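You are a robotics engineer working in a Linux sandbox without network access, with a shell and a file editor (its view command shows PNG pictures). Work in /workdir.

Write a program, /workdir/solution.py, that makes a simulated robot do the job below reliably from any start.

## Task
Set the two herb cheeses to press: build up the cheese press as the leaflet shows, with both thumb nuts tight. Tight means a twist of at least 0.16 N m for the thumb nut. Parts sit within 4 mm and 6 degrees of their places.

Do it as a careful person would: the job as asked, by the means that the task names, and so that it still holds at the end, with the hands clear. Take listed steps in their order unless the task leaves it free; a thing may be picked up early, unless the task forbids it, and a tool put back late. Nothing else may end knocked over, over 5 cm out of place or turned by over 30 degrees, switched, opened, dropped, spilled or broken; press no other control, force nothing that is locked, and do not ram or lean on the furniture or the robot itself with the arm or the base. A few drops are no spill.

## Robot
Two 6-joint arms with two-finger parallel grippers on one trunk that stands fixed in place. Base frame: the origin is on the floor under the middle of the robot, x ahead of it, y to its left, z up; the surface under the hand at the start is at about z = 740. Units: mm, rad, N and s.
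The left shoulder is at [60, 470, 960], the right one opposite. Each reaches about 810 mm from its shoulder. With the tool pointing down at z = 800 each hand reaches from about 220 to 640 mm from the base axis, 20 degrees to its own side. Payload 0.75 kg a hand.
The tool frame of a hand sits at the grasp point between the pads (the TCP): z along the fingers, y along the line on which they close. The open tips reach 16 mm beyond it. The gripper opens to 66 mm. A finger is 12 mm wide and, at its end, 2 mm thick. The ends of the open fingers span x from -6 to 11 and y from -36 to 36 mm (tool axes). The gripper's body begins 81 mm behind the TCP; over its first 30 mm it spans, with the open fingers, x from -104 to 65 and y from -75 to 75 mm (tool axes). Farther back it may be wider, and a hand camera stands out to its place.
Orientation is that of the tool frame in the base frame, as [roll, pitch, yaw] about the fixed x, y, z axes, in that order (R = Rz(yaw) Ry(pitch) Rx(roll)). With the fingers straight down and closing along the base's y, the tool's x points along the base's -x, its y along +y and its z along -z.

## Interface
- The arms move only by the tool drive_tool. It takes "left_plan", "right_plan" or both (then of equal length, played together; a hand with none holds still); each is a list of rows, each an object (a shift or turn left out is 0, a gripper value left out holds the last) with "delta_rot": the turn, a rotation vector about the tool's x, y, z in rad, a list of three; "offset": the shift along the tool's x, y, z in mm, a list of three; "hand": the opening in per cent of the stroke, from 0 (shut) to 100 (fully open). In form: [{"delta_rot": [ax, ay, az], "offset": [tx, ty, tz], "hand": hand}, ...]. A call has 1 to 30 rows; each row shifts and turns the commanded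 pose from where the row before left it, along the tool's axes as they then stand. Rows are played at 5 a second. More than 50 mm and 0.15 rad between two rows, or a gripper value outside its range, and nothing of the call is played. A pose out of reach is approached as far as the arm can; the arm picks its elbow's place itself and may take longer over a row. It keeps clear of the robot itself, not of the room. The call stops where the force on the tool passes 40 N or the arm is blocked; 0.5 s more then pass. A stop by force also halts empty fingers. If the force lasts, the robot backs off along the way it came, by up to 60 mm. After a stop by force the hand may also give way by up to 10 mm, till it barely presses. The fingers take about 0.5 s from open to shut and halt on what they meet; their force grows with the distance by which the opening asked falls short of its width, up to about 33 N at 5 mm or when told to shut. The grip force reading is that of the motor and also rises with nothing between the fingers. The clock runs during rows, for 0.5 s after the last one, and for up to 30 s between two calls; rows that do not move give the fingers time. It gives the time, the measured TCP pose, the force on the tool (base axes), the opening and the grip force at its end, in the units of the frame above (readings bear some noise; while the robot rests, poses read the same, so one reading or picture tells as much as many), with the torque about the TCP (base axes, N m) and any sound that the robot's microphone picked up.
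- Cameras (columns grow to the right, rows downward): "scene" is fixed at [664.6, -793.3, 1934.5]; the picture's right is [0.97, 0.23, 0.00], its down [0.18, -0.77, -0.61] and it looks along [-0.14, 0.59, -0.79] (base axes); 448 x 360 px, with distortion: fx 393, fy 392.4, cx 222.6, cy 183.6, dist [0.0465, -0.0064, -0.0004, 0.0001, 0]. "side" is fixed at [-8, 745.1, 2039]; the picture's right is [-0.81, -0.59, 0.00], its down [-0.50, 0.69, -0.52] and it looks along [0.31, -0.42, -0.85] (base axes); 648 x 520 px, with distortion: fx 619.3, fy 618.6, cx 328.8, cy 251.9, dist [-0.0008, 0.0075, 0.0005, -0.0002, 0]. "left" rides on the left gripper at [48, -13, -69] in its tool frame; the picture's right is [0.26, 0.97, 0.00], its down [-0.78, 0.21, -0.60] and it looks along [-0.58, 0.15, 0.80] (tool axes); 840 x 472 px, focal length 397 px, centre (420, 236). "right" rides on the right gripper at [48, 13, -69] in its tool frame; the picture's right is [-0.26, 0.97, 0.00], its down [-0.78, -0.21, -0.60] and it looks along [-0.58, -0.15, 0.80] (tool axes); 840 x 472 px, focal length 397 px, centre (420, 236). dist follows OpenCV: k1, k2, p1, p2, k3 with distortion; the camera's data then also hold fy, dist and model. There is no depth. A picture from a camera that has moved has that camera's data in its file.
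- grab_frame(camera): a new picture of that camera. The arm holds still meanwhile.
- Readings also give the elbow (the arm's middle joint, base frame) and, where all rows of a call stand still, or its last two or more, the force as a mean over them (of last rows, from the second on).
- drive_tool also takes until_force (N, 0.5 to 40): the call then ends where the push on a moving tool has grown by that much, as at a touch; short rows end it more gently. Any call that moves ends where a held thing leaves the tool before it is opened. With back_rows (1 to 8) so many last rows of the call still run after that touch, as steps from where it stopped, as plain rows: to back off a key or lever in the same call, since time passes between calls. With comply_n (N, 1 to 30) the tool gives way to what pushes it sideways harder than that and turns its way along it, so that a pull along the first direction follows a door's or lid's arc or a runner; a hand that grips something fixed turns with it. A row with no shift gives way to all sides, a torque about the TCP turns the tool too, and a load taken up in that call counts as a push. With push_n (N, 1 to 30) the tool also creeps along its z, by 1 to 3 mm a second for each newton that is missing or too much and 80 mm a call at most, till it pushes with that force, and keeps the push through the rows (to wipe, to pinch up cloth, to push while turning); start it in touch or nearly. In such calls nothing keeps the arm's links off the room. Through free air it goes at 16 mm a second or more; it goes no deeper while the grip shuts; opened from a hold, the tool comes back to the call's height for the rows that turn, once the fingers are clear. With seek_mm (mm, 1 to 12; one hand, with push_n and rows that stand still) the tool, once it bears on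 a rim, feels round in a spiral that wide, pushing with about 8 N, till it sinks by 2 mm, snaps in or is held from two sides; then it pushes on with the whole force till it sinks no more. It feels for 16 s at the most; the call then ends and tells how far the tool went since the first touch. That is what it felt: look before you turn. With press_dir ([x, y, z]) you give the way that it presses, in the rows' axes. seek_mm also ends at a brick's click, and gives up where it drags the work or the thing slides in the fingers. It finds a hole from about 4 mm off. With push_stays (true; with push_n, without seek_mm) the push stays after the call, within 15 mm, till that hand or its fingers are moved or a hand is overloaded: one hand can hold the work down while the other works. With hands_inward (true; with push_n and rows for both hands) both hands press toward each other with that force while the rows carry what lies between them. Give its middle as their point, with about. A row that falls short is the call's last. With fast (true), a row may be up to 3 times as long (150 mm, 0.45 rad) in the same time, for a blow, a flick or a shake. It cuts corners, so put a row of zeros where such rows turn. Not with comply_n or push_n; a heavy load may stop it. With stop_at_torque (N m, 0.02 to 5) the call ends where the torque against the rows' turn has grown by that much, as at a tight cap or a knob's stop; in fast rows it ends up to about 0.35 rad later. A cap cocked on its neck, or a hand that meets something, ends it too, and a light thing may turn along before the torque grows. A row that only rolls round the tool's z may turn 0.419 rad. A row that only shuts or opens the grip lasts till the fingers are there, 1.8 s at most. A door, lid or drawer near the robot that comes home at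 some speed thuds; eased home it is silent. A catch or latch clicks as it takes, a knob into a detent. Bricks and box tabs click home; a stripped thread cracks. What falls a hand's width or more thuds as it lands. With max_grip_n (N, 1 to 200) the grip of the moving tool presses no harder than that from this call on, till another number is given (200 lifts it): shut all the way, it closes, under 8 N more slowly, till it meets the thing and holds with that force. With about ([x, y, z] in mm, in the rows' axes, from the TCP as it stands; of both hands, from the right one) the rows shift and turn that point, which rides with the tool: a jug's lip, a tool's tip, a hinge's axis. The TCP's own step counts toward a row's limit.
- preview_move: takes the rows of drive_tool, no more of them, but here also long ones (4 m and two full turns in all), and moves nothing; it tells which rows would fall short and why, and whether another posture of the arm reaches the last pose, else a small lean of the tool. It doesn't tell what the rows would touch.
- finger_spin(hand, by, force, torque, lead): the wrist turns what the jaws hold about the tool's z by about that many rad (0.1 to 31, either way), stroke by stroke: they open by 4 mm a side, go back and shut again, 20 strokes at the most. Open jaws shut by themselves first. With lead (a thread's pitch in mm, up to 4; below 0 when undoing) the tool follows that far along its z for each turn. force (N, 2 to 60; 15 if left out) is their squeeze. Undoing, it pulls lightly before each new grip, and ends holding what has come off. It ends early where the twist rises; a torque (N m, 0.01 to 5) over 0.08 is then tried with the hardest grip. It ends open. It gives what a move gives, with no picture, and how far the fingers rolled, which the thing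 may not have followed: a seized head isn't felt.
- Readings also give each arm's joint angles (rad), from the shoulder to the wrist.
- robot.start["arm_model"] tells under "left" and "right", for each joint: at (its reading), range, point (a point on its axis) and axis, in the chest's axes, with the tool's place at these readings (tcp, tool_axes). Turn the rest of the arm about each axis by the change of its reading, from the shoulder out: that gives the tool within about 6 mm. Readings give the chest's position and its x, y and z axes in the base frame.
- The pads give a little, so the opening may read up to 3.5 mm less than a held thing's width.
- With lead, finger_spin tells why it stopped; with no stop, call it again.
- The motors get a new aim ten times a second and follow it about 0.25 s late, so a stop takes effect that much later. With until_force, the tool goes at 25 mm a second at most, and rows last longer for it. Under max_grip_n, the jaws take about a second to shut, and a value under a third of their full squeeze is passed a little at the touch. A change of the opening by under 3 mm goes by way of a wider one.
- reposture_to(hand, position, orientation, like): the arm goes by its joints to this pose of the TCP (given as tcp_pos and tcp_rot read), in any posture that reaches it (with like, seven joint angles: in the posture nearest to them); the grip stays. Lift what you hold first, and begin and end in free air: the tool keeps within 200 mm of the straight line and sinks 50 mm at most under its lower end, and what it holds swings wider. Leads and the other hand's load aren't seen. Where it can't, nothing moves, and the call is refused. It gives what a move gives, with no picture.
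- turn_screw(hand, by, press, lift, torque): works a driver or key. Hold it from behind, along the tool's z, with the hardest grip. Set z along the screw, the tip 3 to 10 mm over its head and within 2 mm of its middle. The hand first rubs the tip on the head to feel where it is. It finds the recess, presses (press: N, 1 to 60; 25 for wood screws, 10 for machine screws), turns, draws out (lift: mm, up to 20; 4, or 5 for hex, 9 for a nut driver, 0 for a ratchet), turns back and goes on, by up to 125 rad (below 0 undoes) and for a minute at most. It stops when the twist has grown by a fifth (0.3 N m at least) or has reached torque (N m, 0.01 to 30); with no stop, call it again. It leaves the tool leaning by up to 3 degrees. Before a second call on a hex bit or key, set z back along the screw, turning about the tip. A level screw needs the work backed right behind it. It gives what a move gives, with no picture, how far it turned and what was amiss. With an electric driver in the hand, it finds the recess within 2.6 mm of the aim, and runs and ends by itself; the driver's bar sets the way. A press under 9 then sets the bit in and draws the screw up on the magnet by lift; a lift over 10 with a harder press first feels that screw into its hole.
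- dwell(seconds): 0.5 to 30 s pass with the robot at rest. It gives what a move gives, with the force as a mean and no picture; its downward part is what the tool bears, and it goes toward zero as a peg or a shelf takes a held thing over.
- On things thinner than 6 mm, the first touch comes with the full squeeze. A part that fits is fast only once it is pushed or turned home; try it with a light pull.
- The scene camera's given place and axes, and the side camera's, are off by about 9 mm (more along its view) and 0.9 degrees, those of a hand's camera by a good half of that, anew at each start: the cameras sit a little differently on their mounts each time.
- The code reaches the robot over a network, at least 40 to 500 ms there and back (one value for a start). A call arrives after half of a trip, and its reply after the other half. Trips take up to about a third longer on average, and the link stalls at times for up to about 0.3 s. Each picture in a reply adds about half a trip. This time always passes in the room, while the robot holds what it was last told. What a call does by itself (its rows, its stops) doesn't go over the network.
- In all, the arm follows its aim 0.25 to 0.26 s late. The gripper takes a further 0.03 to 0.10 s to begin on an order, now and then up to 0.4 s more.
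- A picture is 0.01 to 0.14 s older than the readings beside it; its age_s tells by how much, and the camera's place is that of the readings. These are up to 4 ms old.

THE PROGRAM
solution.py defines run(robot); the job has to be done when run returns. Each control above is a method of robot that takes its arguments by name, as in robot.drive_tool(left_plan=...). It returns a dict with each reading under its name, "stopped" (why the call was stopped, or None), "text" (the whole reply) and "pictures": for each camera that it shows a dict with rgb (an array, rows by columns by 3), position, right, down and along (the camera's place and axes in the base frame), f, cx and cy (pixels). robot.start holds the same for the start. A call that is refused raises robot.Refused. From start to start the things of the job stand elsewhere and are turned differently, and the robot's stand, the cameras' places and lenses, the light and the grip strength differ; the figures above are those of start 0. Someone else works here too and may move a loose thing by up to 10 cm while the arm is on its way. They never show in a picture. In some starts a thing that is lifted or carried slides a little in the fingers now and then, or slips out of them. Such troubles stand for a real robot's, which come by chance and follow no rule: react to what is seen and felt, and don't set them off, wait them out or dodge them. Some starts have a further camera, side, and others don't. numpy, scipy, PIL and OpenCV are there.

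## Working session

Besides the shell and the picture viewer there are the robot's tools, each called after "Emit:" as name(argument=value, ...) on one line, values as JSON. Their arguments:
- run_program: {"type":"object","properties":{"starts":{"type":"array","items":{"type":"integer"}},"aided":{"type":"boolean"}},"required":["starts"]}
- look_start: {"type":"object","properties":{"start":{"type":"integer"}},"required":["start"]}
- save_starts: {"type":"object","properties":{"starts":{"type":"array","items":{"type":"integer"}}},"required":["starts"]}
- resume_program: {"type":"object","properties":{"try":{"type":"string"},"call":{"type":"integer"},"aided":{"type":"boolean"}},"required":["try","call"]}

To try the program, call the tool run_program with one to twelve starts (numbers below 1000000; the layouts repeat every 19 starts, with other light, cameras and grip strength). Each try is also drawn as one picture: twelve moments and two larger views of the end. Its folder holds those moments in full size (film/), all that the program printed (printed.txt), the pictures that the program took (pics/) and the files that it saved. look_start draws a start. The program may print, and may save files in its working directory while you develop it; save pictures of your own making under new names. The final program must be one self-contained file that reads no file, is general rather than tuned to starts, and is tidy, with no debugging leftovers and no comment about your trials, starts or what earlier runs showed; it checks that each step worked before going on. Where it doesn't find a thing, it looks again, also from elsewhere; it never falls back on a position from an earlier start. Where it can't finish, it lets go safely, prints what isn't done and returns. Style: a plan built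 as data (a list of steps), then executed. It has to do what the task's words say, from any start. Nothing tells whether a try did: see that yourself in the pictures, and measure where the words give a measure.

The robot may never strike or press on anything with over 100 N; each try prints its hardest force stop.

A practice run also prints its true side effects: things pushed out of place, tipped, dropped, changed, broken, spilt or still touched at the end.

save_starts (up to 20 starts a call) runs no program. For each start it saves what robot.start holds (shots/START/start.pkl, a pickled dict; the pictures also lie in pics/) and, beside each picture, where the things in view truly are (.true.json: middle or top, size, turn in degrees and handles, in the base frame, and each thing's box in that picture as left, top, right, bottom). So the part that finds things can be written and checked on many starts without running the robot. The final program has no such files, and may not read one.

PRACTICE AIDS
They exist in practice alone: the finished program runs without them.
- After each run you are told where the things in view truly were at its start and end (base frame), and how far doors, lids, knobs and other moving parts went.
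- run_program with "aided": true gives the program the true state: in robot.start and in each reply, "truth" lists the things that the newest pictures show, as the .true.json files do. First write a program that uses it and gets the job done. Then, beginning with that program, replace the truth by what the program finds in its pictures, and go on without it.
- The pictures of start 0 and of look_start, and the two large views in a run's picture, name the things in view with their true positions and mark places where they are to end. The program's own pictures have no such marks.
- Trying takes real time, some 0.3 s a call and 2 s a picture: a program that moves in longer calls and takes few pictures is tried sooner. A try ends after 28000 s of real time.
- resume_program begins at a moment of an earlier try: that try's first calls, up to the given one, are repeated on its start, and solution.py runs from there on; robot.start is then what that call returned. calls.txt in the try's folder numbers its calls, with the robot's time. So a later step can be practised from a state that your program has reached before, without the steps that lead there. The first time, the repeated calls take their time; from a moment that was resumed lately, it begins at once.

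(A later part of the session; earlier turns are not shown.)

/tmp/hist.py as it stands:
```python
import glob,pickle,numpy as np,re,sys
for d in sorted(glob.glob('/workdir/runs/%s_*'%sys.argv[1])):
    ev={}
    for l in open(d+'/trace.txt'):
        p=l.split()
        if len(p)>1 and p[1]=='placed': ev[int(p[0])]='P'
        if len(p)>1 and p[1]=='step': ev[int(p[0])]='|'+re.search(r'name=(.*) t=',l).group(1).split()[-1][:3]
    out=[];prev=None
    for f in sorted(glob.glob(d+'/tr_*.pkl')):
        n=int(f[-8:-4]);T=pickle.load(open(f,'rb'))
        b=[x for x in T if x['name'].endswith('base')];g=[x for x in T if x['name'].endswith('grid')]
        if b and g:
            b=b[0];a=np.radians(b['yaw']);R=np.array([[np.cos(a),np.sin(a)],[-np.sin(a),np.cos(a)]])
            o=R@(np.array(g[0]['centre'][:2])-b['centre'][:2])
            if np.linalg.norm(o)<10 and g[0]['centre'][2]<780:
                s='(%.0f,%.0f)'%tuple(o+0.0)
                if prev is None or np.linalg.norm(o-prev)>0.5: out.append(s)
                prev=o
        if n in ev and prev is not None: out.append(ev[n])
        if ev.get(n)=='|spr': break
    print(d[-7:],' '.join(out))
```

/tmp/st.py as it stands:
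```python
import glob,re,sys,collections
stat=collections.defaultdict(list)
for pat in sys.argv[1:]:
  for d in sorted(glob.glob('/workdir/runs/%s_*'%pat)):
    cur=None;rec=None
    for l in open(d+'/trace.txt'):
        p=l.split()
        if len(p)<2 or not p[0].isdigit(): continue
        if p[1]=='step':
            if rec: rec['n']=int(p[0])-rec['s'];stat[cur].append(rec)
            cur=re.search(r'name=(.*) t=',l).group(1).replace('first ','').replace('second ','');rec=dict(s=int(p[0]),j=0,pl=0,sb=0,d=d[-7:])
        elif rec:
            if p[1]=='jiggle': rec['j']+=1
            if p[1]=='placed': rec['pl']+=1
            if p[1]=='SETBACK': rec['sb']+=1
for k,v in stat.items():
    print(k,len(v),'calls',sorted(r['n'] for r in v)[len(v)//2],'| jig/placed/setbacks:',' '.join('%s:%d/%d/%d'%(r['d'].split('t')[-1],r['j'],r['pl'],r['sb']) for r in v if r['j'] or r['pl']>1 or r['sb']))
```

Emit:
run_program(starts=[33,34,35,36], aided=true)

```text
start 33: the program ran to its end; ended at 2071 s after 1123 calls; force stops 0; side effects: none; picture: runs/035_start33/film.png
truly, at the start (base frame, mm): cheese press base middle [497.0, -17.0, 830.0], turned -94.0 degrees; whey tray middle [341.0, 217.0, 751.0], turned -81.0 degrees; draining grid middle [658.0, 172.0, 757.0], turned 92.0 degrees; pressing bar middle [686.0, -440.0, 748.0], turned -2.0 degrees; cheese mould middle [572.0, 414.0, 770.0], turned -35.0 degrees; herb cheese middle [321.0, -349.0, 763.0], turned 146.0 degrees; wooden follower middle [661.0, -254.0, 760.0], turned 162.0 degrees; press spring middle [272.0, -136.0, 758.0], turned -90.0 degrees; brass washer middle [317.0, -492.0, 743.0], turned -69.0 degrees; cheese mould middle [463.0, 320.0, 770.0], turned -17.0 degrees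; herb cheese middle [375.0, -47.0, 763.0], turned 126.0 degrees; wooden follower middle [559.0, -575.0, 760.0], turned 73.0 degrees; press spring middle [277.0, -497.0, 758.0], turned 2.0 degrees; brass washer middle [565.0, -275.0, 743.0], turned 150.0 degrees; thumb nut middle [639.0, -106.0, 749.0], turned 96.0 degrees; thumb nut middle [464.0, -456.0, 749.0], turned 121.0 degrees
truly, at the end (base frame, mm): cheese press base middle [497.0, -17.0, 830.0], turned -94.0 degrees; whey tray middle [497.0, -17.0, 764.0], turned 87.0 degrees; draining grid middle [497.0, -16.0, 774.0], turned 86.0 degrees; pressing bar middle [497.0, -16.0, 860.0], turned 86.0 degrees; cheese mould middle [500.0, 27.0, 792.0], turned -141.0 degrees; herb cheese middle [492.0, -59.0, 789.0], turned -7.0 degrees; wooden follower middle [500.0, 26.0, 832.0], turned -166.0 degrees; press spring middle [489.0, -122.0, 886.0], turned -157.0 degrees; brass washer middle [504.0, 87.0, 907.0], turned 163.0 degrees; cheese mould middle [494.0, -59.0, 792.0], turned 129.0 degrees; herb cheese middle [499.0, 26.0, 789.0], turned 170.0 degrees; wooden follower middle [495.0, -59.0, 832.0], turned -4.0 degrees; press spring middle [503.0, 87.0, 886.0], turned -131.0 degrees; brass washer middle [490.0, -121.0, 907.0], turned 170.0 degrees; thumb nut middle [504.0, 88.0, 920.0], turned 90.0 degrees; thumb nut middle [490.0, -122.0, 920.0], turned 145.0 degrees
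Setback while trying to fit the second nut: the nut has been moved
The first nut is tight: 0.24 N m beyond its free run.
The second nut is tight: 0.25 N m beyond its free run.
The cheeses are set to press.

start 34: the program ran to its end; ended at 2186 s after 1214 calls; force stops 0; side effects: none; picture: runs/035_start34/film.png
truly, at the start (base frame, mm): cheese press base middle [402.0, 43.0, 830.0], turned 171.0 degrees; whey tray middle [445.0, 196.0, 751.0], turned 8.0 degrees; draining grid middle [628.0, 214.0, 757.0], turned -100.0 degrees; pressing bar middle [735.0, -383.0, 748.0], turned -115.0 degrees; cheese mould middle [539.0, 427.0, 770.0], turned -105.0 degrees; herb cheese middle [643.0, 11.0, 763.0], turned 124.0 degrees; wooden follower middle [507.0, -101.0, 760.0], turned 117.0 degrees; press spring middle [424.0, -408.0, 758.0], turned -128.0 degrees; brass washer middle [607.0, -352.0, 743.0], turned -130.0 degrees; cheese mould middle [426.0, 361.0, 770.0], turned -86.0 degrees; herb cheese middle [293.0, -154.0, 763.0], turned -175.0 degrees; wooden follower middle [538.0, -280.0, 760.0], turned 96.0 degrees; press spring middle [662.0, -199.0, 758.0], turned -92.0 degrees; brass washer middle [374.0, -335.0, 743.0], turned -118.0 degrees; thumb nut middle [288.0, -427.0, 749.0], turned 20.0 degrees; thumb nut middle [499.0, -519.0, 749.0], turned -80.0 degrees
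truly, at the end (base frame, mm): cheese press base middle [403.0, 46.0, 830.0], turned 171.0 degrees; whey tray middle [403.0, 45.0, 764.0], turned 171.0 degrees; draining grid middle [402.0, 46.0, 774.0], turned 172.0 degrees; pressing bar middle [402.0, 47.0, 860.0], turned 171.0 degrees; cheese mould middle [360.0, 51.0, 792.0], turned 120.0 degrees; herb cheese middle [359.0, 52.0, 789.0], turned 26.0 degrees; wooden follower middle [446.0, 39.0, 832.0], turned 129.0 degrees; press spring middle [298.0, 62.0, 886.0], turned 102.0 degrees; brass washer middle [299.0, 62.0, 907.0], turned -71.0 degrees; cheese mould middle [444.0, 40.0, 792.0], turned -117.0 degrees; herb cheese middle [445.0, 39.0, 789.0], turned 23.0 degrees; wooden follower middle [359.0, 50.0, 832.0], turned 149.0 degrees; press spring middle [506.0, 31.0, 886.0], turned -57.0 degrees; brass washer middle [507.0, 30.0, 907.0], turned 73.0 degrees; thumb nut middle [506.0, 30.0, 920.0], turned -126.0 degrees; thumb nut middle [299.0, 62.0, 920.0], turned -143.0 degrees
Setback while trying to fit the grid: the fingers missed the grid
Setback while trying to fit the second mould: the mould is not where it was
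Setback while trying to fit the second cheese: no arm can bring the cheese to its place
The first nut is tight: 0.25 N m beyond its free run.
The second nut is tight: 0.24 N m beyond its free run.
The cheeses are set to press.

start 35: the program ran to its end; ended at 2697 s after 1261 calls; force stops 0; side effects: none; picture: runs/035_start35/film.png
truly, at the start (base frame, mm): cheese press base middle [446.0, -102.0, 830.0], turned 11.0 degrees; whey tray middle [472.0, 146.0, 751.0], turned 129.0 degrees; draining grid middle [723.0, 253.0, 757.0], turned 20.0 degrees; pressing bar middle [736.0, -345.0, 748.0], turned 13.0 degrees; cheese mould middle [613.0, 83.0, 770.0], turned 94.0 degrees; herb cheese middle [355.0, -312.0, 763.0], turned 145.0 degrees; wooden follower middle [289.0, -489.0, 760.0], turned -83.0 degrees; press spring middle [572.0, -525.0, 758.0], turned 135.0 degrees; brass washer middle [300.0, -387.0, 743.0], turned -86.0 degrees; cheese mould middle [565.0, 416.0, 770.0], turned -38.0 degrees; herb cheese middle [510.0, -279.0, 767.0], turned 105.0 degrees; wooden follower middle [629.0, -3.0, 760.0], turned 107.0 degrees; press spring middle [521.0, -370.0, 758.0], turned -1.0 degrees; brass washer middle [630.0, -478.0, 743.0], turned 67.0 degrees; thumb nut middle [601.0, -241.0, 749.0], turned -31.0 degrees; thumb nut middle [519.0, -483.0, 749.0], turned -51.0 degrees
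truly, at the end (base frame, mm): cheese press base middle [446.0, -103.0, 830.0], turned 11.0 degrees; whey tray middle [446.0, -103.0, 764.0], turned 11.0 degrees; draining grid middle [446.0, -102.0, 774.0], turned 10.0 degrees; pressing bar middle [447.0, -103.0, 860.0], turned 11.0 degrees; cheese mould middle [488.0, -94.0, 792.0], turned 74.0 degrees; herb cheese middle [404.0, -110.0, 789.0], turned 179.0 degrees; wooden follower middle [404.0, -111.0, 832.0], turned -19.0 degrees; press spring middle [342.0, -124.0, 886.0], turned -157.0 degrees; brass washer middle [343.0, -123.0, 907.0], turned -41.0 degrees; cheese mould middle [404.0, -110.0, 792.0], turned 134.0 degrees; herb cheese middle [487.0, -95.0, 789.0], turned 140.0 degrees; wooden follower middle [488.0, -95.0, 832.0], turned 88.0 degrees; press spring middle [548.0, -83.0, 886.0], turned 168.0 degrees; brass washer middle [548.0, -84.0, 907.0], turned 114.0 degrees; thumb nut middle [549.0, -83.0, 920.0], turned -25.0 degrees; thumb nut middle [343.0, -123.0, 920.0], turned 13.0 degrees
Setback while trying to fit the first spring: the right arm stopped short (stopped in row 10 (right hand): the held thing left the tool; the commanded pose is now the measured one)
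Setback while trying to fit the second spring: the right arm stopped short (stopped in row 1 (right hand): the held thing left the tool; the commanded pose is now the measured one)
The first nut is tight: 0.27 N m beyond its free run.
The second nut is tight: 0.27 N m beyond its free run.
The cheeses are set to press.

start 36: the program ran to its end; ended at 2238 s after 1254 calls; force stops 0; side effects: none; picture: runs/035_start36/film.png
truly, at the start (base frame, mm): cheese press base middle [403.0, 104.0, 830.0], turned 119.0 degrees; whey tray middle [370.0, 356.0, 751.0], turned 153.0 degrees; draining grid middle [659.0, 305.0, 757.0], turned 161.0 degrees; pressing bar middle [672.0, -266.0, 748.0], turned 94.0 degrees; cheese mould middle [614.0, 456.0, 770.0], turned -96.0 degrees; herb cheese middle [559.0, -252.0, 767.0], turned -126.0 degrees; wooden follower middle [588.0, 124.0, 760.0], turned -56.0 degrees; press spring middle [546.0, -331.0, 758.0], turned -3.0 degrees; brass washer middle [597.0, -361.0, 743.0], turned 67.0 degrees; cheese mould middle [682.0, 549.0, 770.0], turned 19.0 degrees; herb cheese middle [394.0, -246.0, 763.0], turned 103.0 degrees; wooden follower middle [624.0, 18.0, 760.0], turned 70.0 degrees; press spring middle [521.0, -377.0, 758.0], turned -63.0 degrees; brass washer middle [621.0, -106.0, 743.0], turned 109.0 degrees; thumb nut middle [298.0, -76.0, 749.0], turned -82.0 degrees; thumb nut middle [489.0, -428.0, 749.0], turned -18.0 degrees
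truly, at the end (base frame, mm): cheese press base middle [403.0, 104.0, 830.0], turned 118.0 degrees; whey tray middle [404.0, 103.0, 764.0], turned 119.0 degrees; draining grid middle [404.0, 104.0, 774.0], turned 119.0 degrees; pressing bar middle [404.0, 103.0, 860.0], turned 119.0 degrees; cheese mould middle [424.0, 66.0, 792.0], turned -105.0 degrees; herb cheese middle [384.0, 141.0, 789.0], turned -105.0 degrees; wooden follower middle [425.0, 64.0, 832.0], turned -63.0 degrees; press spring middle [453.0, 11.0, 886.0], turned 165.0 degrees; brass washer middle [454.0, 12.0, 907.0], turned 98.0 degrees; cheese mould middle [384.0, 142.0, 792.0], turned 124.0 degrees; herb cheese middle [425.0, 66.0, 789.0], turned -105.0 degrees; wooden follower middle [385.0, 141.0, 832.0], turned -56.0 degrees; press spring middle [352.0, 195.0, 886.0], turned 110.0 degrees; brass washer middle [353.0, 196.0, 907.0], turned -135.0 degrees; thumb nut middle [453.0, 11.0, 920.0], turned -46.0 degrees; thumb nut middle [353.0, 196.0, 920.0], turned -170.0 degrees
Setback while trying to fit the tray: the tray is not where it was
Setback while trying to fit the first cheese: the right arm stopped short (stopped in row 11 (right hand): the held thing left the tool; the commanded pose is now the measured one)
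The first nut is tight: 0.24 N m beyond its free run.
The second nut is tight: 0.24 N m beyond its free run.
The cheeses are set to press.
```

```bash
cd /workdir/runs/035_start34; ls | grep -v -E "^(raw|ov|tr|look|ck)_" ; cat printed.txt | cut -c1-200 | head; python /tmp/st.py 035; python /tmp/hist.py 035; grep -h -E " (slide) " trace.txt | head -60
```

```text
calls.txt
film
film.png
pics
printed.txt
solution.py
trace.txt
Setback while trying to fit the grid: the fingers missed the grid
Setback while trying to fit the second mould: the mould is not where it was
Setback while trying to fit the second cheese: no arm can bring the cheese to its place
The first nut is tight: 0.25 N m beyond its free run.
The second nut is tight: 0.24 N m beyond its free run.
The cheeses are set to press.
fit the tray 4 calls 54 | jig/placed/setbacks: 36:0/1/1
fit the grid 4 calls 52 | jig/placed/setbacks: 33:1/1/0 34:0/1/1
fit the mould 8 calls 54 | jig/placed/setbacks: 34:0/1/1
fit the cheese 8 calls 57 | jig/placed/setbacks: 34:0/1/1 36:0/1/1
fit the follower 8 calls 52 | jig/placed/setbacks: 
make room for the last parts 4 calls 0 | jig/placed/setbacks: 
fit the bar 4 calls 90 | jig/placed/setbacks: 33:1/2/0 34:1/1/0
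fit the spring 8 calls 56 | jig/placed/setbacks: 35:0/1/1 35:0/1/1 36:1/1/0
fit the washer 8 calls 47 | jig/placed/setbacks: 34:2/1/0
fit the nut 8 calls 44 | jig/placed/setbacks: 33:0/1/1
tighten the nut 8 calls 172 | jig/placed/setbacks: 
start33 (1,1) P (-0,1) |mou (2,2) P (1,1) |mou (-0,1) P (-1,-0) |che P |che P |fol P |fol P |bar P P |spr
start34 (-2,-0) P (0,-1) |mou (-2,1) P |mou (-2,2) P (0,0) |che P (1,0) |che P |fol (0,0) P |fol P |bar P |spr
start35 (0,-3) P (-1,-1) |mou P (0,0) |mou (1,-1) P (1,-0) |che P |che P |fol P |fol P (0,1) |bar P |spr
start36 (0,-1) P (-0,-1) |mou (-2,-1) P |mou (-0,-1) P |che P |che P |fol P (0,-1) |fol P |bar P (-0,-1) |spr
164 slide gap=[0.85 -1.15 2.17] force=[-1.90 2.90 2.50]
165 slide gap=[1.99 -1.32 1.89] force=[1.30 -0.50 4.60]
166 slide gap=[2.01 -0.93 1.44] force=[1.80 -1.80 4.00]
167 slide gap=[1.36 -0.09 1.62] force=[3.60 -3.90 3.60]
168 slide gap=[0.87 0.31 1.72] force=[2.40 -2.70 1.60]
169 slide gap=[0.69 0.25 1.51] force=[3.30 -2.30 2.20]
170 slide gap=[0.15 0.46 1.50] force=[3.80 -1.80 2.80]
217 slide gap=[2.67 -2.56 0.16] force=[-1.80 0.90 5.60]
218 slide gap=[2.57 -2.56 0.26] force=[2.20 -1.60 4.20]
219 slide gap=[1.63 -1.46 0.35] force=[2.70 -3.10 5.20]
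220 slide gap=[1.17 -0.77 0.04] force=[4.10 -5.00 3.90]
221 slide gap=[0.47 0.03 0.14] force=[4.40 -4.50 4.60]
283 slide gap=[3.58 -2.87 1.25] force=[-2.20 2.20 2.20]
284 slide gap=[3.63 -2.84 1.16] force=[2.20 -2.30 5.80]
285 slide gap=[1.76 -1.28 1.45] force=[4.30 -4.20 3.50]
286 slide gap=[-0.45 0.94 1.50] force=[1.60 -0.30 1.70]
287 slide gap=[-0.55 0.94 1.40] force=[2.10 -0.50 2.60]
288 slide gap=[-0.65 0.94 1.50] force=[-0.20 0.80 1.80]
289 slide gap=[-1.41 0.99 1.38] force=[0.00 2.00 0.90]
290 slide gap=[-0.69 0.65 1.41] force=[-2.90 3.40 1.90]
291 slide gap=[-0.33 -0.22 1.53] force=[-2.20 2.70 3.60]
341 slide gap=[-2.57 -0.76 -2.18] force=[-3.50 -5.20 -1.20]
342 slide gap=[-0.82 -1.23 -3.23] force=[-4.10 -4.30 -1.50]
343 slide gap=[-0.64 -0.33 -2.98] force=[-1.80 -2.90 -0.70]
344 slide gap=[-0.54 -0.23 -2.98] force=[-2.70 -2.90 -1.20]
396 slide gap=[-1.19 0.34 -1.32] force=[-2.60 2.80 0.20]
397 slide gap=[-0.28 -0.29 -1.63] force=[-2.60 1.40 -0.60]
445 slide gap=[-0.99 1.53 -0.65] force=[1.70 1.30 3.60]
446 slide gap=[-0.94 1.59 -0.54] force=[1.30 2.00 2.80]
447 slide gap=[-1.74 -0.43 -0.39] force=[-2.40 -3.90 0.30]
448 slide gap=[-1.91 -1.46 -0.41] force=[-3.80 -4.40 -0.50]
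449 slide gap=[0.54 -0.20 0.09] force=[-5.10 -5.00 -0.10]
496 slide gap=[-0.60 0.56 0.33] force=[-1.00 -1.30 0.40]
497 slide gap=[-0.09 -0.46 1.92] force=[-3.40 -4.40 0.10]
```

View /workdir/runs/035_start34/film.png

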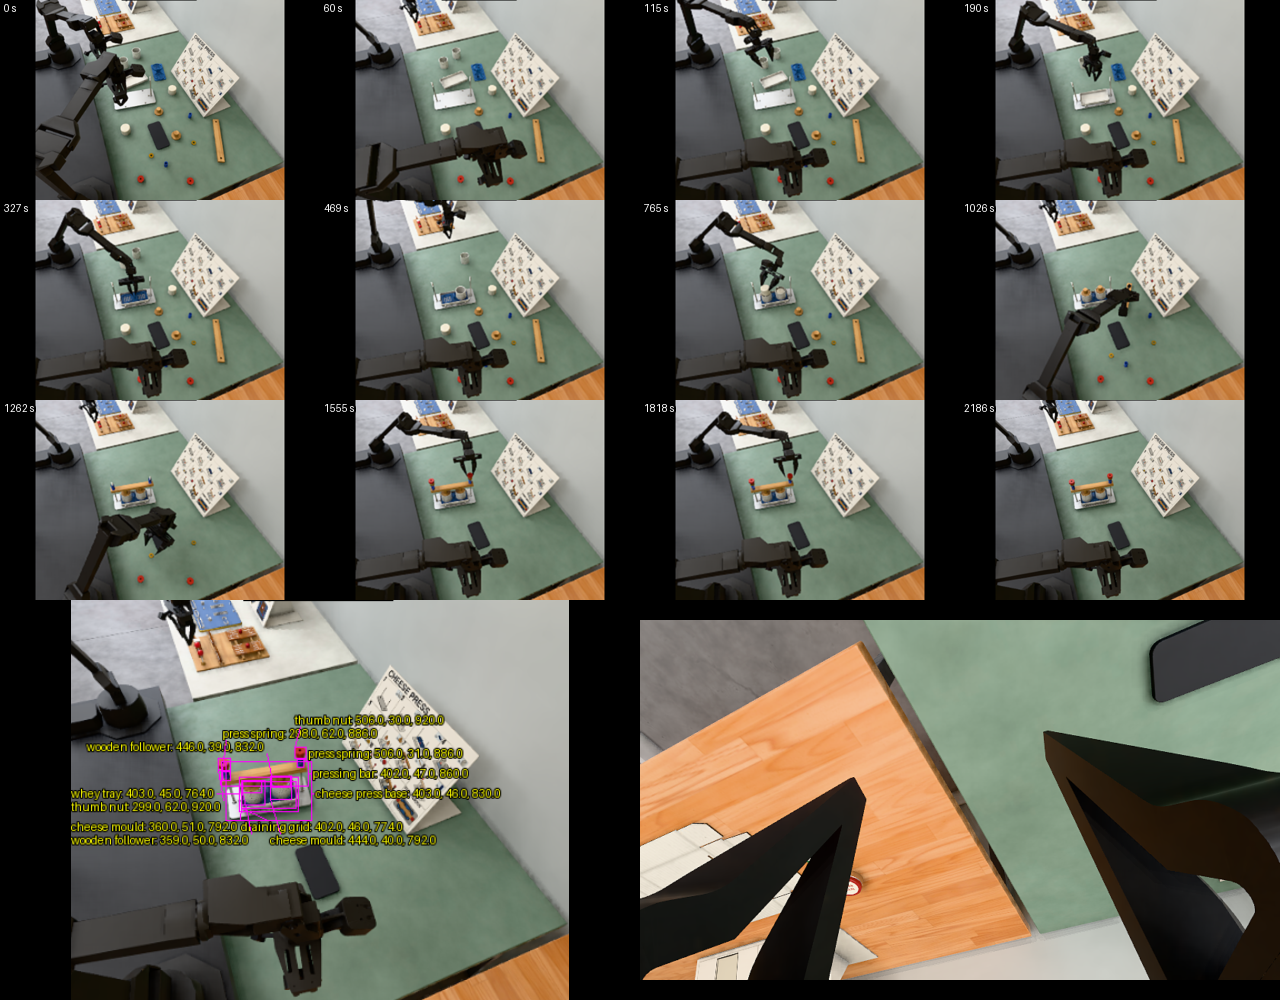

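```bash
cd /workdir/runs/035_start34; grep -v -E " (lower|lift|held|hover|truth|guess|slide|stroke|wring) " trace.txt | cut -c1-210 | head -75
```

```text
49 step name=fit the tray t=132.80 cpu=18.61 wall=83.46
49 plan arm=left cost=4.11 direct=True tilt=0.00 slant=(0 0 0) at=[447.80 196.66 739.95] lie=0.62
67 down short=0.09
68 shut opening=2.10
85 placed short=-1.85 error=[-2.06 1.23 -1.17] tilt=0.72
93 seat sighting=(1.45 0.57 1.00 1.00 117.55) error=[-2.28 0.93 -0.35] home=[-2.28 0.93 12.65]
98 doubt hoped=(3.13 0.60 1.00 0.98 273.30) rival=(3.14 0.75 1.00 1.00 403.15) error=[-0.85 0.76 0.08]
98 step name=fit the grid t=208.60 cpu=40.24 wall=180.54
98 plan arm=left cost=4.51 direct=True tilt=22.00 slant=(0 0 0) at=[631.14 214.80 740.02] lie=0.37
116 down short=-4.81
117 shut opening=24.30
119 SETBACK why=the fingers missed the grid
126 examined spot=[630.97 214.53 750.00] found=[631.60 216.67 742.43] axis=[-0.00 0.00 1.00]
126 plan arm=left cost=5.03 direct=True tilt=-22.00 slant=(0 0 0) at=[631.60 216.66 740.18] lie=0.24
142 down short=-2.11
143 shut opening=7.20
163 placed short=2.07 error=[-0.71 -0.35 2.03] tilt=1.17
177 seat sighting=(1.66 0.72 1.00 1.00 87.40) error=[0.80 -1.13 0.91] home=[0.24 -0.33 18.19]
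177 step name=fit the first mould t=351.30 cpu=58.98 wall=323.97
177 plan arm=left cost=3.08 direct=True tilt=12.00 slant=(0 0 0) at=[428.64 361.89 740.18] lie=0.32
197 down short=-0.55
198 shut opening=58.70
216 placed short=-1.06 error=[-0.72 1.12 -0.86] tilt=0.69
227 seat sighting=(1.77 0.69 1.00 1.00 107.00) error=[1.01 -0.60 -1.02] home=[-43.59 0.19 21.98]
227 step name=fit the second mould t=417.40 cpu=68.25 wall=375.41
227 plan arm=left cost=3.36 direct=True tilt=12.00 slant=(0 0 0) at=[542.89 427.75 739.64] lie=0.45
231 SETBACK why=the mould is not where it was
245 examined spot=[542.68 427.64 750.00] found=[580.86 352.46 769.64] axis=[-0.00 0.00 1.00]
245 plan arm=left cost=3.35 direct=True tilt=12.00 slant=(0 0 0) at=[581.00 352.38 739.64] lie=0.29
264 down short=-1.72
265 shut opening=58.20
282 placed short=-0.32 error=[-1.39 0.07 0.05] tilt=0.58
298 seat sighting=(1.62 0.56 1.00 1.00 70.15) error=[1.09 -0.47 -1.08] home=[43.37 1.80 22.00]
302 doubt hoped=(3.25 0.63 1.00 1.00 174.35) rival=(3.25 0.60 1.00 0.94 160.35) error=[0.22 -0.20 -2.03]
302 step name=fit the first cheese t=582.10 cpu=129.87 wall=541.69
302 plan arm=right cost=7.29 direct=True tilt=-22.00 slant=(0 0 0) at=[296.02 -154.53 740.45] lie=0.29
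320 down short=0.40
321 shut opening=50.60
340 placed short=-1.14 error=[0.77 1.66 -1.02] tilt=0.58
351 seat sighting=(1.71 0.77 1.00 1.00 39.80) error=[-0.67 0.35 0.98] home=[-41.89 1.03 26.80]
351 step name=fit the second cheese t=673.40 cpu=135.68 wall=607.09
351 SETBACK why=no arm can bring the cheese to its place
359 examined spot=[645.59 11.09 750.00] found=[645.66 11.18 763.23] axis=[0.00 0.00 1.00]
359 plan arm=left cost=23.72 direct=True tilt=54.00 slant=(0 0 0) at=[645.61 11.11 740.23] lie=0.20
377 down short=-0.43
378 shut opening=50.00
395 placed short=0.35 error=[1.21 -0.88 0.29] tilt=0.80
404 seat sighting=(1.00 0.62 1.00 1.00 14.60) error=[0.48 -0.47 0.37] home=[43.98 1.03 26.17]
408 doubt hoped=(3.00 0.70 1.00 1.00 55.40) rival=(3.00 0.77 1.00 1.00 69.60) error=[0.07 -0.85 1.65]
408 step name=fit the first follower t=800.40 cpu=187.36 wall=753.85
408 plan arm=right cost=5.46 direct=True tilt=22.00 slant=(0 0 0) at=[509.84 -100.77 739.89] lie=0.09
427 down short=0.19
428 shut opening=24.40
444 placed short=-1.71 error=[-0.75 -2.01 -0.63] tilt=0.48
456 seat sighting=(1.69 0.77 1.00 0.88 87.00) error=[-2.51 -0.22 -0.15] home=[-43.58 0.32 71.72]
456 step name=fit the second follower t=891.40 cpu=195.98 wall=816.14
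456 plan arm=right cost=4.93 direct=True tilt=12.00 slant=(0 0 0) at=[540.78 -280.10 740.02] lie=0.06
474 down short=-0.87
475 shut opening=24.40
495 placed short=0.15 error=[-0.03 -2.23 0.21] tilt=1.11
503 seat sighting=(1.82 0.76 1.00 0.93 83.40) error=[0.08 0.71 -0.12] home=[43.43 2.14 71.63]
503 step name=make room for the last parts t=954.60 cpu=204.83 wall=866.31
503 step name=fit the bar t=954.60 cpu=206.44 wall=867.93
503 plan arm=right cost=21.20 direct=False tilt=-31.00 slant=(9 0 -12) at=[738.87 -383.26 739.72] lie=0.13
521 down short=1.22
522 shut opening=31.60
534 set short=0.47 level=True
539 plan arm=right cost=17.17 direct=True tilt=-38.00 slant=(0 0 0) at=[595.46 -26.76 740.36] lie=0.10
555 down short=-0.14
556 shut opening=30.80
578 jiggle force=[1.30 2.90 -2.20]
584 placed short=3.99 error=[1.14 -0.93 4.34] tilt=0.60
593 seat sighting=(1.57 0.92 1.00 0.95 154.55) error=[0.74 -0.95 0.08] home=[0.74 -0.95 112.08]
593 step name=fit the first spring t=1100.20 cpu=220.33 wall=973.55
593 plan arm=right cost=7.84 direct=True tilt=38.00 slant=(0 0 0) at=[664.42 -198.70 739.87] lie=0.10
```

```bash
cd /workdir/dev; cat src/e_planning.py
```

```text
# ---------------------------------------------------------------------------- room to move

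CELL, MAP_CORNER, MAP_SHAPE = 2.0, np.array([0.0, -900.0]), (480, 900)
FINGERTIP = np.array([3.0, 0.0, 13.0])  # the point that the fingertips pinch
HAND_PIECES = [corners((-24, 22), (-75, 75), (-81, -111)), corners((20, 65), (-32, 32), (-58, -95)),
               corners((-104, -20), (-24, 24), (-98, -135)), corners((-40, 45), (-50, 50), (-111, -225))]


def skin(points, spacing):
    """Points all over the convex hull of the given ones."""
    faces = []
    for a, b, c in points[ConvexHull(points).simplices]:
        count = int(max(norm(b - a), norm(c - a), norm(c - b)) / spacing) + 1
        i, j = np.triu_indices(count + 1)
        faces.append(a + np.outer(i, b - a) / count + np.outer(count - j, c - a) / count)
    faces = np.vstack(faces)
    return np.vstack([points, faces[np.unique(np.rint(faces / spacing), axis=0, return_index=True)[1]]])


@functools.lru_cache(None)
def hand_skin(opening):
    return np.vstack([skin(piece, 4) for piece in finger_pieces(opening)] + [skin(piece, 7) for piece in HAND_PIECES])


def forearm_skin(arm, pose):
    """Points on the underside of the forearm when the tool has this pose."""
    elbow, wrist = (at[:3, 3] for at in joint_frames(arm.side, arm.joints_for(pose))[2:4])
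    breadth = np.outer(np.linspace(-45, 45, 12), unit(cross(wrist - elbow, UP))) - 45 * UP
    return (np.linspace(elbow, wrist, 36)[:, None] + breadth).reshape(-1, 3)


def cells_of(points):
    cells = np.rint((points[..., :2] - MAP_CORNER) / CELL).astype(np.int32)
    return np.clip(cells, 0, np.subtract(MAP_SHAPE, 1))


def disc(radius):
    return cv2.getStructuringElement(cv2.MORPH_ELLIPSE, (2 * round(radius / CELL) + 1,) * 2)


class Clutter:
    """Where the bare table has been seen, and where something that is no part, such as the leaflet."""
    SPOTS = corners(*(corner + CELL * np.arange(0, size, 2) for corner, size in zip(MAP_CORNER, MAP_SHAPE)), (TABLE,))

    def __init__(self):
        self.bare, self.foreign = np.zeros((2, len(self.SPOTS)), bool)

    def add(self, world, camera, picture):
        labels, free = world.unexplained(camera, picture, world.things)
        local = apply(inv(camera), self.SPOTS)
        near = np.flatnonzero((local[:, 2] > 30) & (norm(local, axis=1) < 900))
        pixels = pixels_of(local[near])
        self.bare[near] |= lookup(labels, pixels) == LABEL["table"]
        self.foreign[near] |= lookup(free & (labels != LABEL["unseen"]), pixels)
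        unknown = np.flatnonzero(self.foreign & ~self.bare)
        for thing in world.things:
            if thing.parent is None and thing.seen():
                spots = unknown[norm(self.SPOTS[unknown] - thing.pose()[:3, 3], axis=1) < thing.prisms[0].radius + 30]
                self.foreign[spots] = thing.prisms[0].distance(apply(inv(thing.pose()), self.SPOTS[spots])) > 15

    def as_map(self, flags):
        return flags.reshape(MAP_SHAPE[0] // 2, -1).repeat(2, 0).repeat(2, 1).astype(np.uint8)

    def heights(self):
        """A small unknown patch counts as a stray part, a large one as the leaflet, which leans back."""
        unknown = cv2.morphologyEx(self.as_map(self.foreign & ~self.bare), cv2.MORPH_OPEN, disc(8))
        unknown[:cells_of(WORK_AREA[0] + 40)[0]] = unknown[:, self.as_map(self.bare).sum(0) * CELL < 200] = 0
        _, patches, stats, _ = cv2.connectedComponentsWithStats(unknown)
        large = stats[:, cv2.CC_STAT_AREA] * CELL ** 2 > 9000
        slope = np.minimum(20 + 2.6 * CELL * np.cumsum(unknown, 0), 270)
        heights = (unknown * np.where(large[patches], slope, 50)).astype(np.float32)
        heights[:cells_of(WORK_AREA[0] - 10)[0]] = 110  # the slab that carries the arms
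        return heights


class Terrain:
    """The height of everything on the table, grown by several margins."""
    MARGINS = (2, 4, 6, 10, 16, 24)

    def __init__(self, things, heights):
        for thing in things:
            pose = thing.pose()
            for prism in thing.prisms:
                layer, outline = np.zeros_like(heights), apply(pose, prism.vertices)
                cv2.fillConvexPoly(layer, cv2.convexHull(cells_of(outline)[:, ::-1].copy()), outline[:, 2].max() - TABLE)
                if prism.cavity and tilt_of(pose) < 10 * DEG:
                    floor = apply(pose, prism.cavity.rim + UP * prism.cavity.low)
                    cv2.fillPoly(layer, [cells_of(floor)[:, ::-1].copy()], floor[:, 2].max() - TABLE)
                np.maximum(heights, layer, out=heights)
        self.taken = heights > 0
        self.grown = np.stack([TABLE + cv2.dilate(np.where(self.taken, heights + margin, np.float32(-3)), disc(margin))
                               for margin in self.MARGINS], -1)

    def shortfalls(self, points):
        """For each margin, how far the points would have to rise to keep it."""
        rows, columns = cells_of(points).T
        return (self.grown[rows, columns] - points[:, 2:]).max(0)

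    def clearance(self, points):
        return max((margin for margin, lack in zip(self.MARGINS, self.shortfalls(points)) if lack <= 0), default=0)


# ---------------------------------------------------------------------------- choosing grasps and ways

LONGEST_REACH = 600.0  # from the shoulder to the wrist
JOINT_RANGES = np.array([[-2.0, -1.5, 0.3, -2.6, 0.15, -2.95], [2.0, 1.205, 2.8, 2.6, 2.1, 2.95]])
TILTS = np.array([0, 12, -12, 22, -22, 31, -31, 38, -38, 44, -44, 49, -49, 54]) * DEG

# A grip: the pinched point in the part's frame, the heading at which the jaws close across it,
# the width between the jaws, a cost, and whether it comes from the side, for a part that has fallen over.
Grip = namedtuple("Grip", "point heading width cost lying", defaults=(0, False))


def sidewise(height, width):
    return [Grip((0, 0, height), heading, width, 0, True) for heading in (0, np.pi)]


def endwise(raised, length):
    return [Grip((-raised, 0, length / 2), heading, length, 6, True) for heading in (-np.pi / 2, np.pi / 2)]


GRIPS = {
    "tray": [Grip((0, 43.5, 10), heading, 3) for heading in (0, np.pi)]
    + [Grip((83.5, 0, 10), heading, 3, 6) for heading in (-np.pi / 2, np.pi / 2)],
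    "grid": [Grip((0, 0, height), heading, width, cost + extra) for height, cost in ((19, 0), (26, 3))
             for heading, width, extra in ((np.pi / 2, 8, 0), (0, 30, 3))],
    "mould": [Grip((0, 0, 39), 0, 60), Grip((0, 0, 48), 0, 60, 3), *sidewise(39, 60), *endwise(17, 60)],
    "cheese": [Grip((0, 0, 33), 0, 51), Grip((0, 0, 38), 0, 51, 3), *sidewise(32, 51), *endwise(6, 46)],
    "follower": [Grip((0, 0, 23), 0, 26), Grip((0, 0, 31), 0, 26, 3), *sidewise(25, 26)],
    "bar": [Grip((along, 0, 6), 0, 32, (along / 20) ** 2) for along in (0, -20, 20, -40, 40, -60, 60)],
    "spring": [Grip((0, 0, 14), 0, 17.4), Grip((0, 0, 25), 0, 17.4, 3), *sidewise(20, 17.4), *endwise(0, 36)],
    "washer": [Grip((0, 0, 0), 0, 24)],
    "nut": [Grip((0, 0, 10), 0, 31), *sidewise(11, 31), *endwise(4, 18)],
}
# Turns in degrees by which the hand may come askew to a far part, which yields as the jaws shut.
SQUARE = (0, 0, 0)
SLANTS = {"grid": [(0, 0, turn) for turn in (-20, -10, 10, 20)],
          "bar": [(roll, 0, turn) for roll in (-16, -9, 9, 16) for turn in (-12, 0, 12)]}

PICK_HOVER = 55.0
STROKE_STEP = 7.5 * DEG
KNOB, PAD = np.array([0, 0, 12.0]), np.array([1.5, 0, 12])  # the points of nut and tool that meet for turning

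Way = namedtuple("Way", "arm grip tilt")
# A hold at some pose: the turn that is applied to the symmetric part, and the hand's slant.
Hold = namedtuple("Hold", "cost turn slant")
# A transfer: the tool's pose on the part as it lies, and on the part once that is held; the part's pose at the end.
Transfer = namedtuple("Transfer", "cost arm grip tilt slant approach grasp goal")


def pointing(heading, tilt):
    """The tool's turn with its fingers down, tilted towards the heading; its camera is at the rear."""
    return spin(heading) @ frame(turn=(0, np.pi - tilt, 0))


@functools.lru_cache(None)
def grasp_of(grip, tilt, slant=SQUARE):
    """The tool's pose in the part's frame, with the fingertips just above the part's underside at least."""
    if grip.lying:
        return frame(grip.point, (0, -np.pi / 2, 0)) @ pointing(grip.heading, tilt) @ frame(-FINGERTIP)
    grasp = frame(grip.point, np.radians(slant)) @ pointing(grip.heading, tilt) @ frame(-FINGERTIP)
    lowest = apply(grasp, np.vstack(finger_pieces(grip.width)))[:, 2].min()
    return rise(max(0.0, (0.0 if slant[0] else 1.2) - lowest)) @ grasp


def gape(width):
    """The opening with which the fingers come down around a part and leave it."""
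    return min(66, round(width) + 12)


def symmetries(kind, pose):
    """The turns that leave a part looking the same; if it lies on its side, those that keep the jaws level."""
    if abs(pose[2, 2]) > 0.7:
        count = KINDS[kind].turns or 24
        return np.array([spin(2 * np.pi * number / count) for number in range(count)])
    flips = [about(KINDS[kind].prisms[0].middle, (0, angle, 0)) for angle in (0, np.pi)[:1 + (kind in REVERSIBLE)]]
    return np.array([spin(bearing(-pose[2])) @ flip @ spin(angle) for flip in flips for angle in (0, np.pi)])


def roomy_gape(width, pose, terrain):
    """As wide an opening as the things around leave room for; a hand that leans to one jaw keeps it narrow."""
    wider = [min(66, gape(width) + more) for more in (16, 8) if abs(pose[2, 1]) < 0.1]
    return next((opening for opening in wider if terrain.clearance(apply(pose, hand_skin(opening))) >= 6), gape(width))


def within_reach(arm, pose, extra=-2):
    """The pose, drawn in towards the shoulder as far as need be."""
    wrist = arm.wrist(pose)
    excess = norm(wrist[:2]) - np.sqrt(max((LONGEST_REACH + extra) ** 2 - wrist[2] ** 2, 0))
    return frame(-max(excess, 0) * unit(wrist * (1, 1, 0))) @ pose


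def strain(arm, poses):
    """How awkward these poses are for the arm; infinite where they are out of its range."""
    joints = arm.joints_for(poses)
    stretch = norm(arm.wrist(poses), axis=-1)
    allowed = ((joints > JOINT_RANGES[0]) & (joints < JOINT_RANGES[1])).all(-1) & (stretch < LONGEST_REACH)
    near_limits = np.maximum([(stretch - 560) / 18, (joints[..., 1] - 1.1) / 0.04, (0.4 - joints[..., 4]) / 0.1], 0)
    return np.where(allowed, (near_limits ** 2).sum(0) + joints ** 2 @ (0, 0, 0, 2, 0, 0.05), np.inf)


def crowding(arm, pose, opening, terrain):
    """How close the arm comes to things at this pose and on its way down to it; infinite if it touches."""
    points = apply(pose, hand_skin(opening))
    clearance = min(terrain.clearance(points), points[hand_skin(opening)[:, 2] < -30, 2].min() - TABLE - 4)
    if clearance >= 2:
        clearance = min(clearance, 0.6 * terrain.clearance(forearm_skin(arm, pose)))
    for lifted in (rise(height) @ pose for height in (70, 130, 190)):
        if clearance >= 2 and norm(arm.wrist(lifted)) > LONGEST_REACH:
            clearance = min(clearance, terrain.clearance(apply(within_reach(arm, lifted), hand_skin(opening))))
    return 16 / clearance if clearance >= 2 else np.inf


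def ways_for(arms, kind, fallen=False):
    return [Way(*way) for way in itertools.product(arms, GRIPS[kind], TILTS) if fallen or not way[1].lying]


def easiest(arm, tools, hover, opening, terrain, costs=0):
    """The cost and the number of the easiest of some tool poses, each reached from above."""
    strains = costs + strain(arm, np.vstack([tools, rise(hover) @ tools])).reshape(2, -1).max(0)
    strains += 0.5 * (np.arccos(np.clip(-tools[:, 2, 2], -1, 1)) / (20 * DEG)) ** 2
    strains[(tools[:, 2, :3] @ np.vstack(HAND_PIECES).T).min(1) + tools[:, 2, 3] < TABLE] = np.inf
    best = (np.inf, 0)
    for number in np.argsort(strains):
        if strains[number] + 1 >= best[0]:
            break
        best = min(best, (strains[number] + crowding(arm, tools[number], opening, terrain), number))
    return best


def holds(ways, kind, pose, hover, terrain, slants=()):
    """The easiest hold for each way in which a part can be held at this pose."""
    rim = KINDS[kind].prisms[0].rim + 4 * UP
    choices = list(itertools.product(symmetries(kind, pose), [SQUARE] + [
        slant for slant in slants if terrain.clearance(apply(pose @ spin(slant[2] * DEG), rim))]))
    found = {}
    for way in ways:
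        tools = np.array([pose @ turn @ grasp_of(way.grip, way.tilt, slant) for turn, slant in choices])
        cost, number = easiest(way.arm, tools, hover, gape(way.grip.width), terrain,
                               norm([slant for _, slant in choices], axis=1) * 0.8)
        if cost < np.inf:
            found[way] = Hold(cost, *choices[number])
    return found


def drawbacks(way):
    """The cost of a way to hold a part: of the grip, and of having the part on the camera's blind side."""
    aside = inv(grasp_of(way.grip, way.tilt))[1, 3] * np.sign(MOUNTS[way.arm.side][1, 3])
    return way.grip.cost + 5 * (aside > 20)


def transfer_between(starts, ends, goal):
    """The easiest transfer, given the holds at its start and at its end; None if they share no way."""
    transfers = [Transfer(start.cost + ends[way].cost + drawbacks(way), *way, start.slant,
                          start.turn @ grasp_of(way.grip, way.tilt, start.slant), grasp_of(way.grip, way.tilt),
                          goal @ ends[way].turn)
                 for way, start in starts.items() if way in ends]
    return min(transfers, key=lambda transfer: transfer.cost, default=None)


def longest_stroke(arms, pose, terrain):
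    """The arm that can turn a nut at this pose the farthest in one go, and the tool's poses on the nut."""
    count, strokes = round(2 * np.pi / STROKE_STEP), []
    for arm, tilt in itertools.product(arms, TILTS):
        grasps = np.array([frame(KNOB) @ pointing(-number * STROKE_STEP, tilt) @ frame(-PAD) for number in range(count)])
        tools = pose @ grasps
        usable = np.isfinite(strain(arm, tools)) & np.isfinite(strain(arm, rise(-12) @ tools))
        usable &= np.r_[abs(np.diff(arm.joints_for(tools), axis=0)).max(1) < 0.5, True]
        for number in np.flatnonzero(usable):
            usable[number] = crowding(arm, rise(-12) @ tools[number], 50, terrain) < 3
        order = np.roll(np.arange(count), -usable.argmin())
        run = max(np.split(order, np.flatnonzero(~usable[order])), key=len)[1:]
        strokes.append((len(run) * np.cos(tilt) ** 2, len(strokes), arm, grasps[run]))
    return max(strokes)[2:]


def free_places(kind, fallen, terrain, clutter, near):
    """Poses in which a part can stand clear of everything else, the nearest to a point first; after
    these, for a fallen part, the poses in which it can lie."""
    room = cv2.morphologyEx(clutter.as_map(clutter.bare), cv2.MORPH_CLOSE, disc(30)) & ~terrain.taken
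    room = cv2.distanceTransform(room, cv2.DIST_L2, 5) * CELL
    spots = corners(np.arange(260, 640, 30), np.arange(-600, 601, 30), (0,))
    for fall in (0, FALLS[kind][0]) if fallen else (0,):
        rest, places = at_rest(kind, fall), []
        footprint = np.vstack([apply(rest, KINDS[kind].prisms[0].vertices) * share for share in (1, 0.5, 0)])
        for spot, heading in itertools.product(spots, range(12 if fall else 6 if KINDS[kind].turns else 1)):
            pose = frame(spot, (0, 0, heading * np.pi / 6))
            space = room[tuple(cells_of(apply(pose, footprint)).T)].min()
            if space > 14:
                places.append((norm(spot[:2] - near[:2]) - 4 * min(space, 45), len(places), pose @ rest))
        yield from (pose for _, _, pose in sorted(places))


def vantages(arms, spot, distance, terrain, last=None, slope=0.0):
    """Arms and tool poses from which the hand camera sees a spot, each from another side than the last.
    The slope is the wanted angle between the view and the vertical."""
    options = []
    for arm, heading, tilt in itertools.product(arms, np.arange(16) * np.pi / 8, np.radians([-25, -10, 5, 20, 35])):
        camera = pointing(heading, tilt) @ arm.mount
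        ray = unit(rays_of(camera, np.array([[CENTRE[0], 125]]))[0])
        pose = frame(spot - distance * ray - camera[:3, 3]) @ pointing(heading, tilt)
        cost = strain(arm, pose) + ((np.arccos(-ray[2]) - slope) / (25 * DEG)) ** 2
        if cost < 12 and terrain.clearance(np.vstack([apply(pose, hand_skin(66)), forearm_skin(arm, pose)])) > 20:
            options.append([cost, arm, pose])
    pose = last and last.pose()
    while options:
        for option in options if last else ():
            option[0] += 3 * (option[1] is not last) + 8 * max(0, option[2][:3, 1] @ pose[:3, 1])
        _, last, pose = options.pop(int(np.argmin([option[0] for option in options])))
        yield last, pose


def route(arm, goal, terrain, load):
    """Tool poses that lead to the goal: straight up, across as low as is safe, and straight down.
    The load is a set of points that ride with the tool."""
    start, end = arm.joints, arm.joints_for(goal)
    count = 2 + int(max(abs(end - start) / (0.05, 0.06, 0.08, 0.12, 0.1, 0.13)))
    poses = [arm.pose_at(joints) for joints in np.linspace(start, end, count)]
    body = np.vstack([hand_skin(66), hand_skin(20), load])

    def lifted(pose, level):
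        return within_reach(arm, rise(level - pose[2, 3]) @ pose)

    levels = np.array([pose[2, 3] for pose in poses])
    for _ in range(3):
        for number, pose in enumerate(lifted(*pair) for pair in zip(poses, levels)):
            points = np.vstack([apply(pose, body), forearm_skin(arm, pose)])
            levels[number] += max(0, terrain.shortfalls(points)[-1] + 12, TABLE + 90 - points[:, 2].min())
        levels = np.minimum(np.maximum.accumulate(levels), np.maximum.accumulate(levels[::-1])[::-1])
        levels = np.maximum(levels, np.maximum(np.r_[levels[1:], 0], np.r_[0, levels[:-1]]) - 10)

    def leg(pose, level):
        return [lifted(pose, height) for height in np.linspace(pose[2, 3], level, 2 + int(abs(level - pose[2, 3]) / 30))]

    across = [lifted(*pair) for pair in zip(poses, levels)]
    return leg(poses[0], levels[0]) + across[:1] + across + across[-1:] + leg(goal, levels[-1])[:0:-1] + [goal]
```

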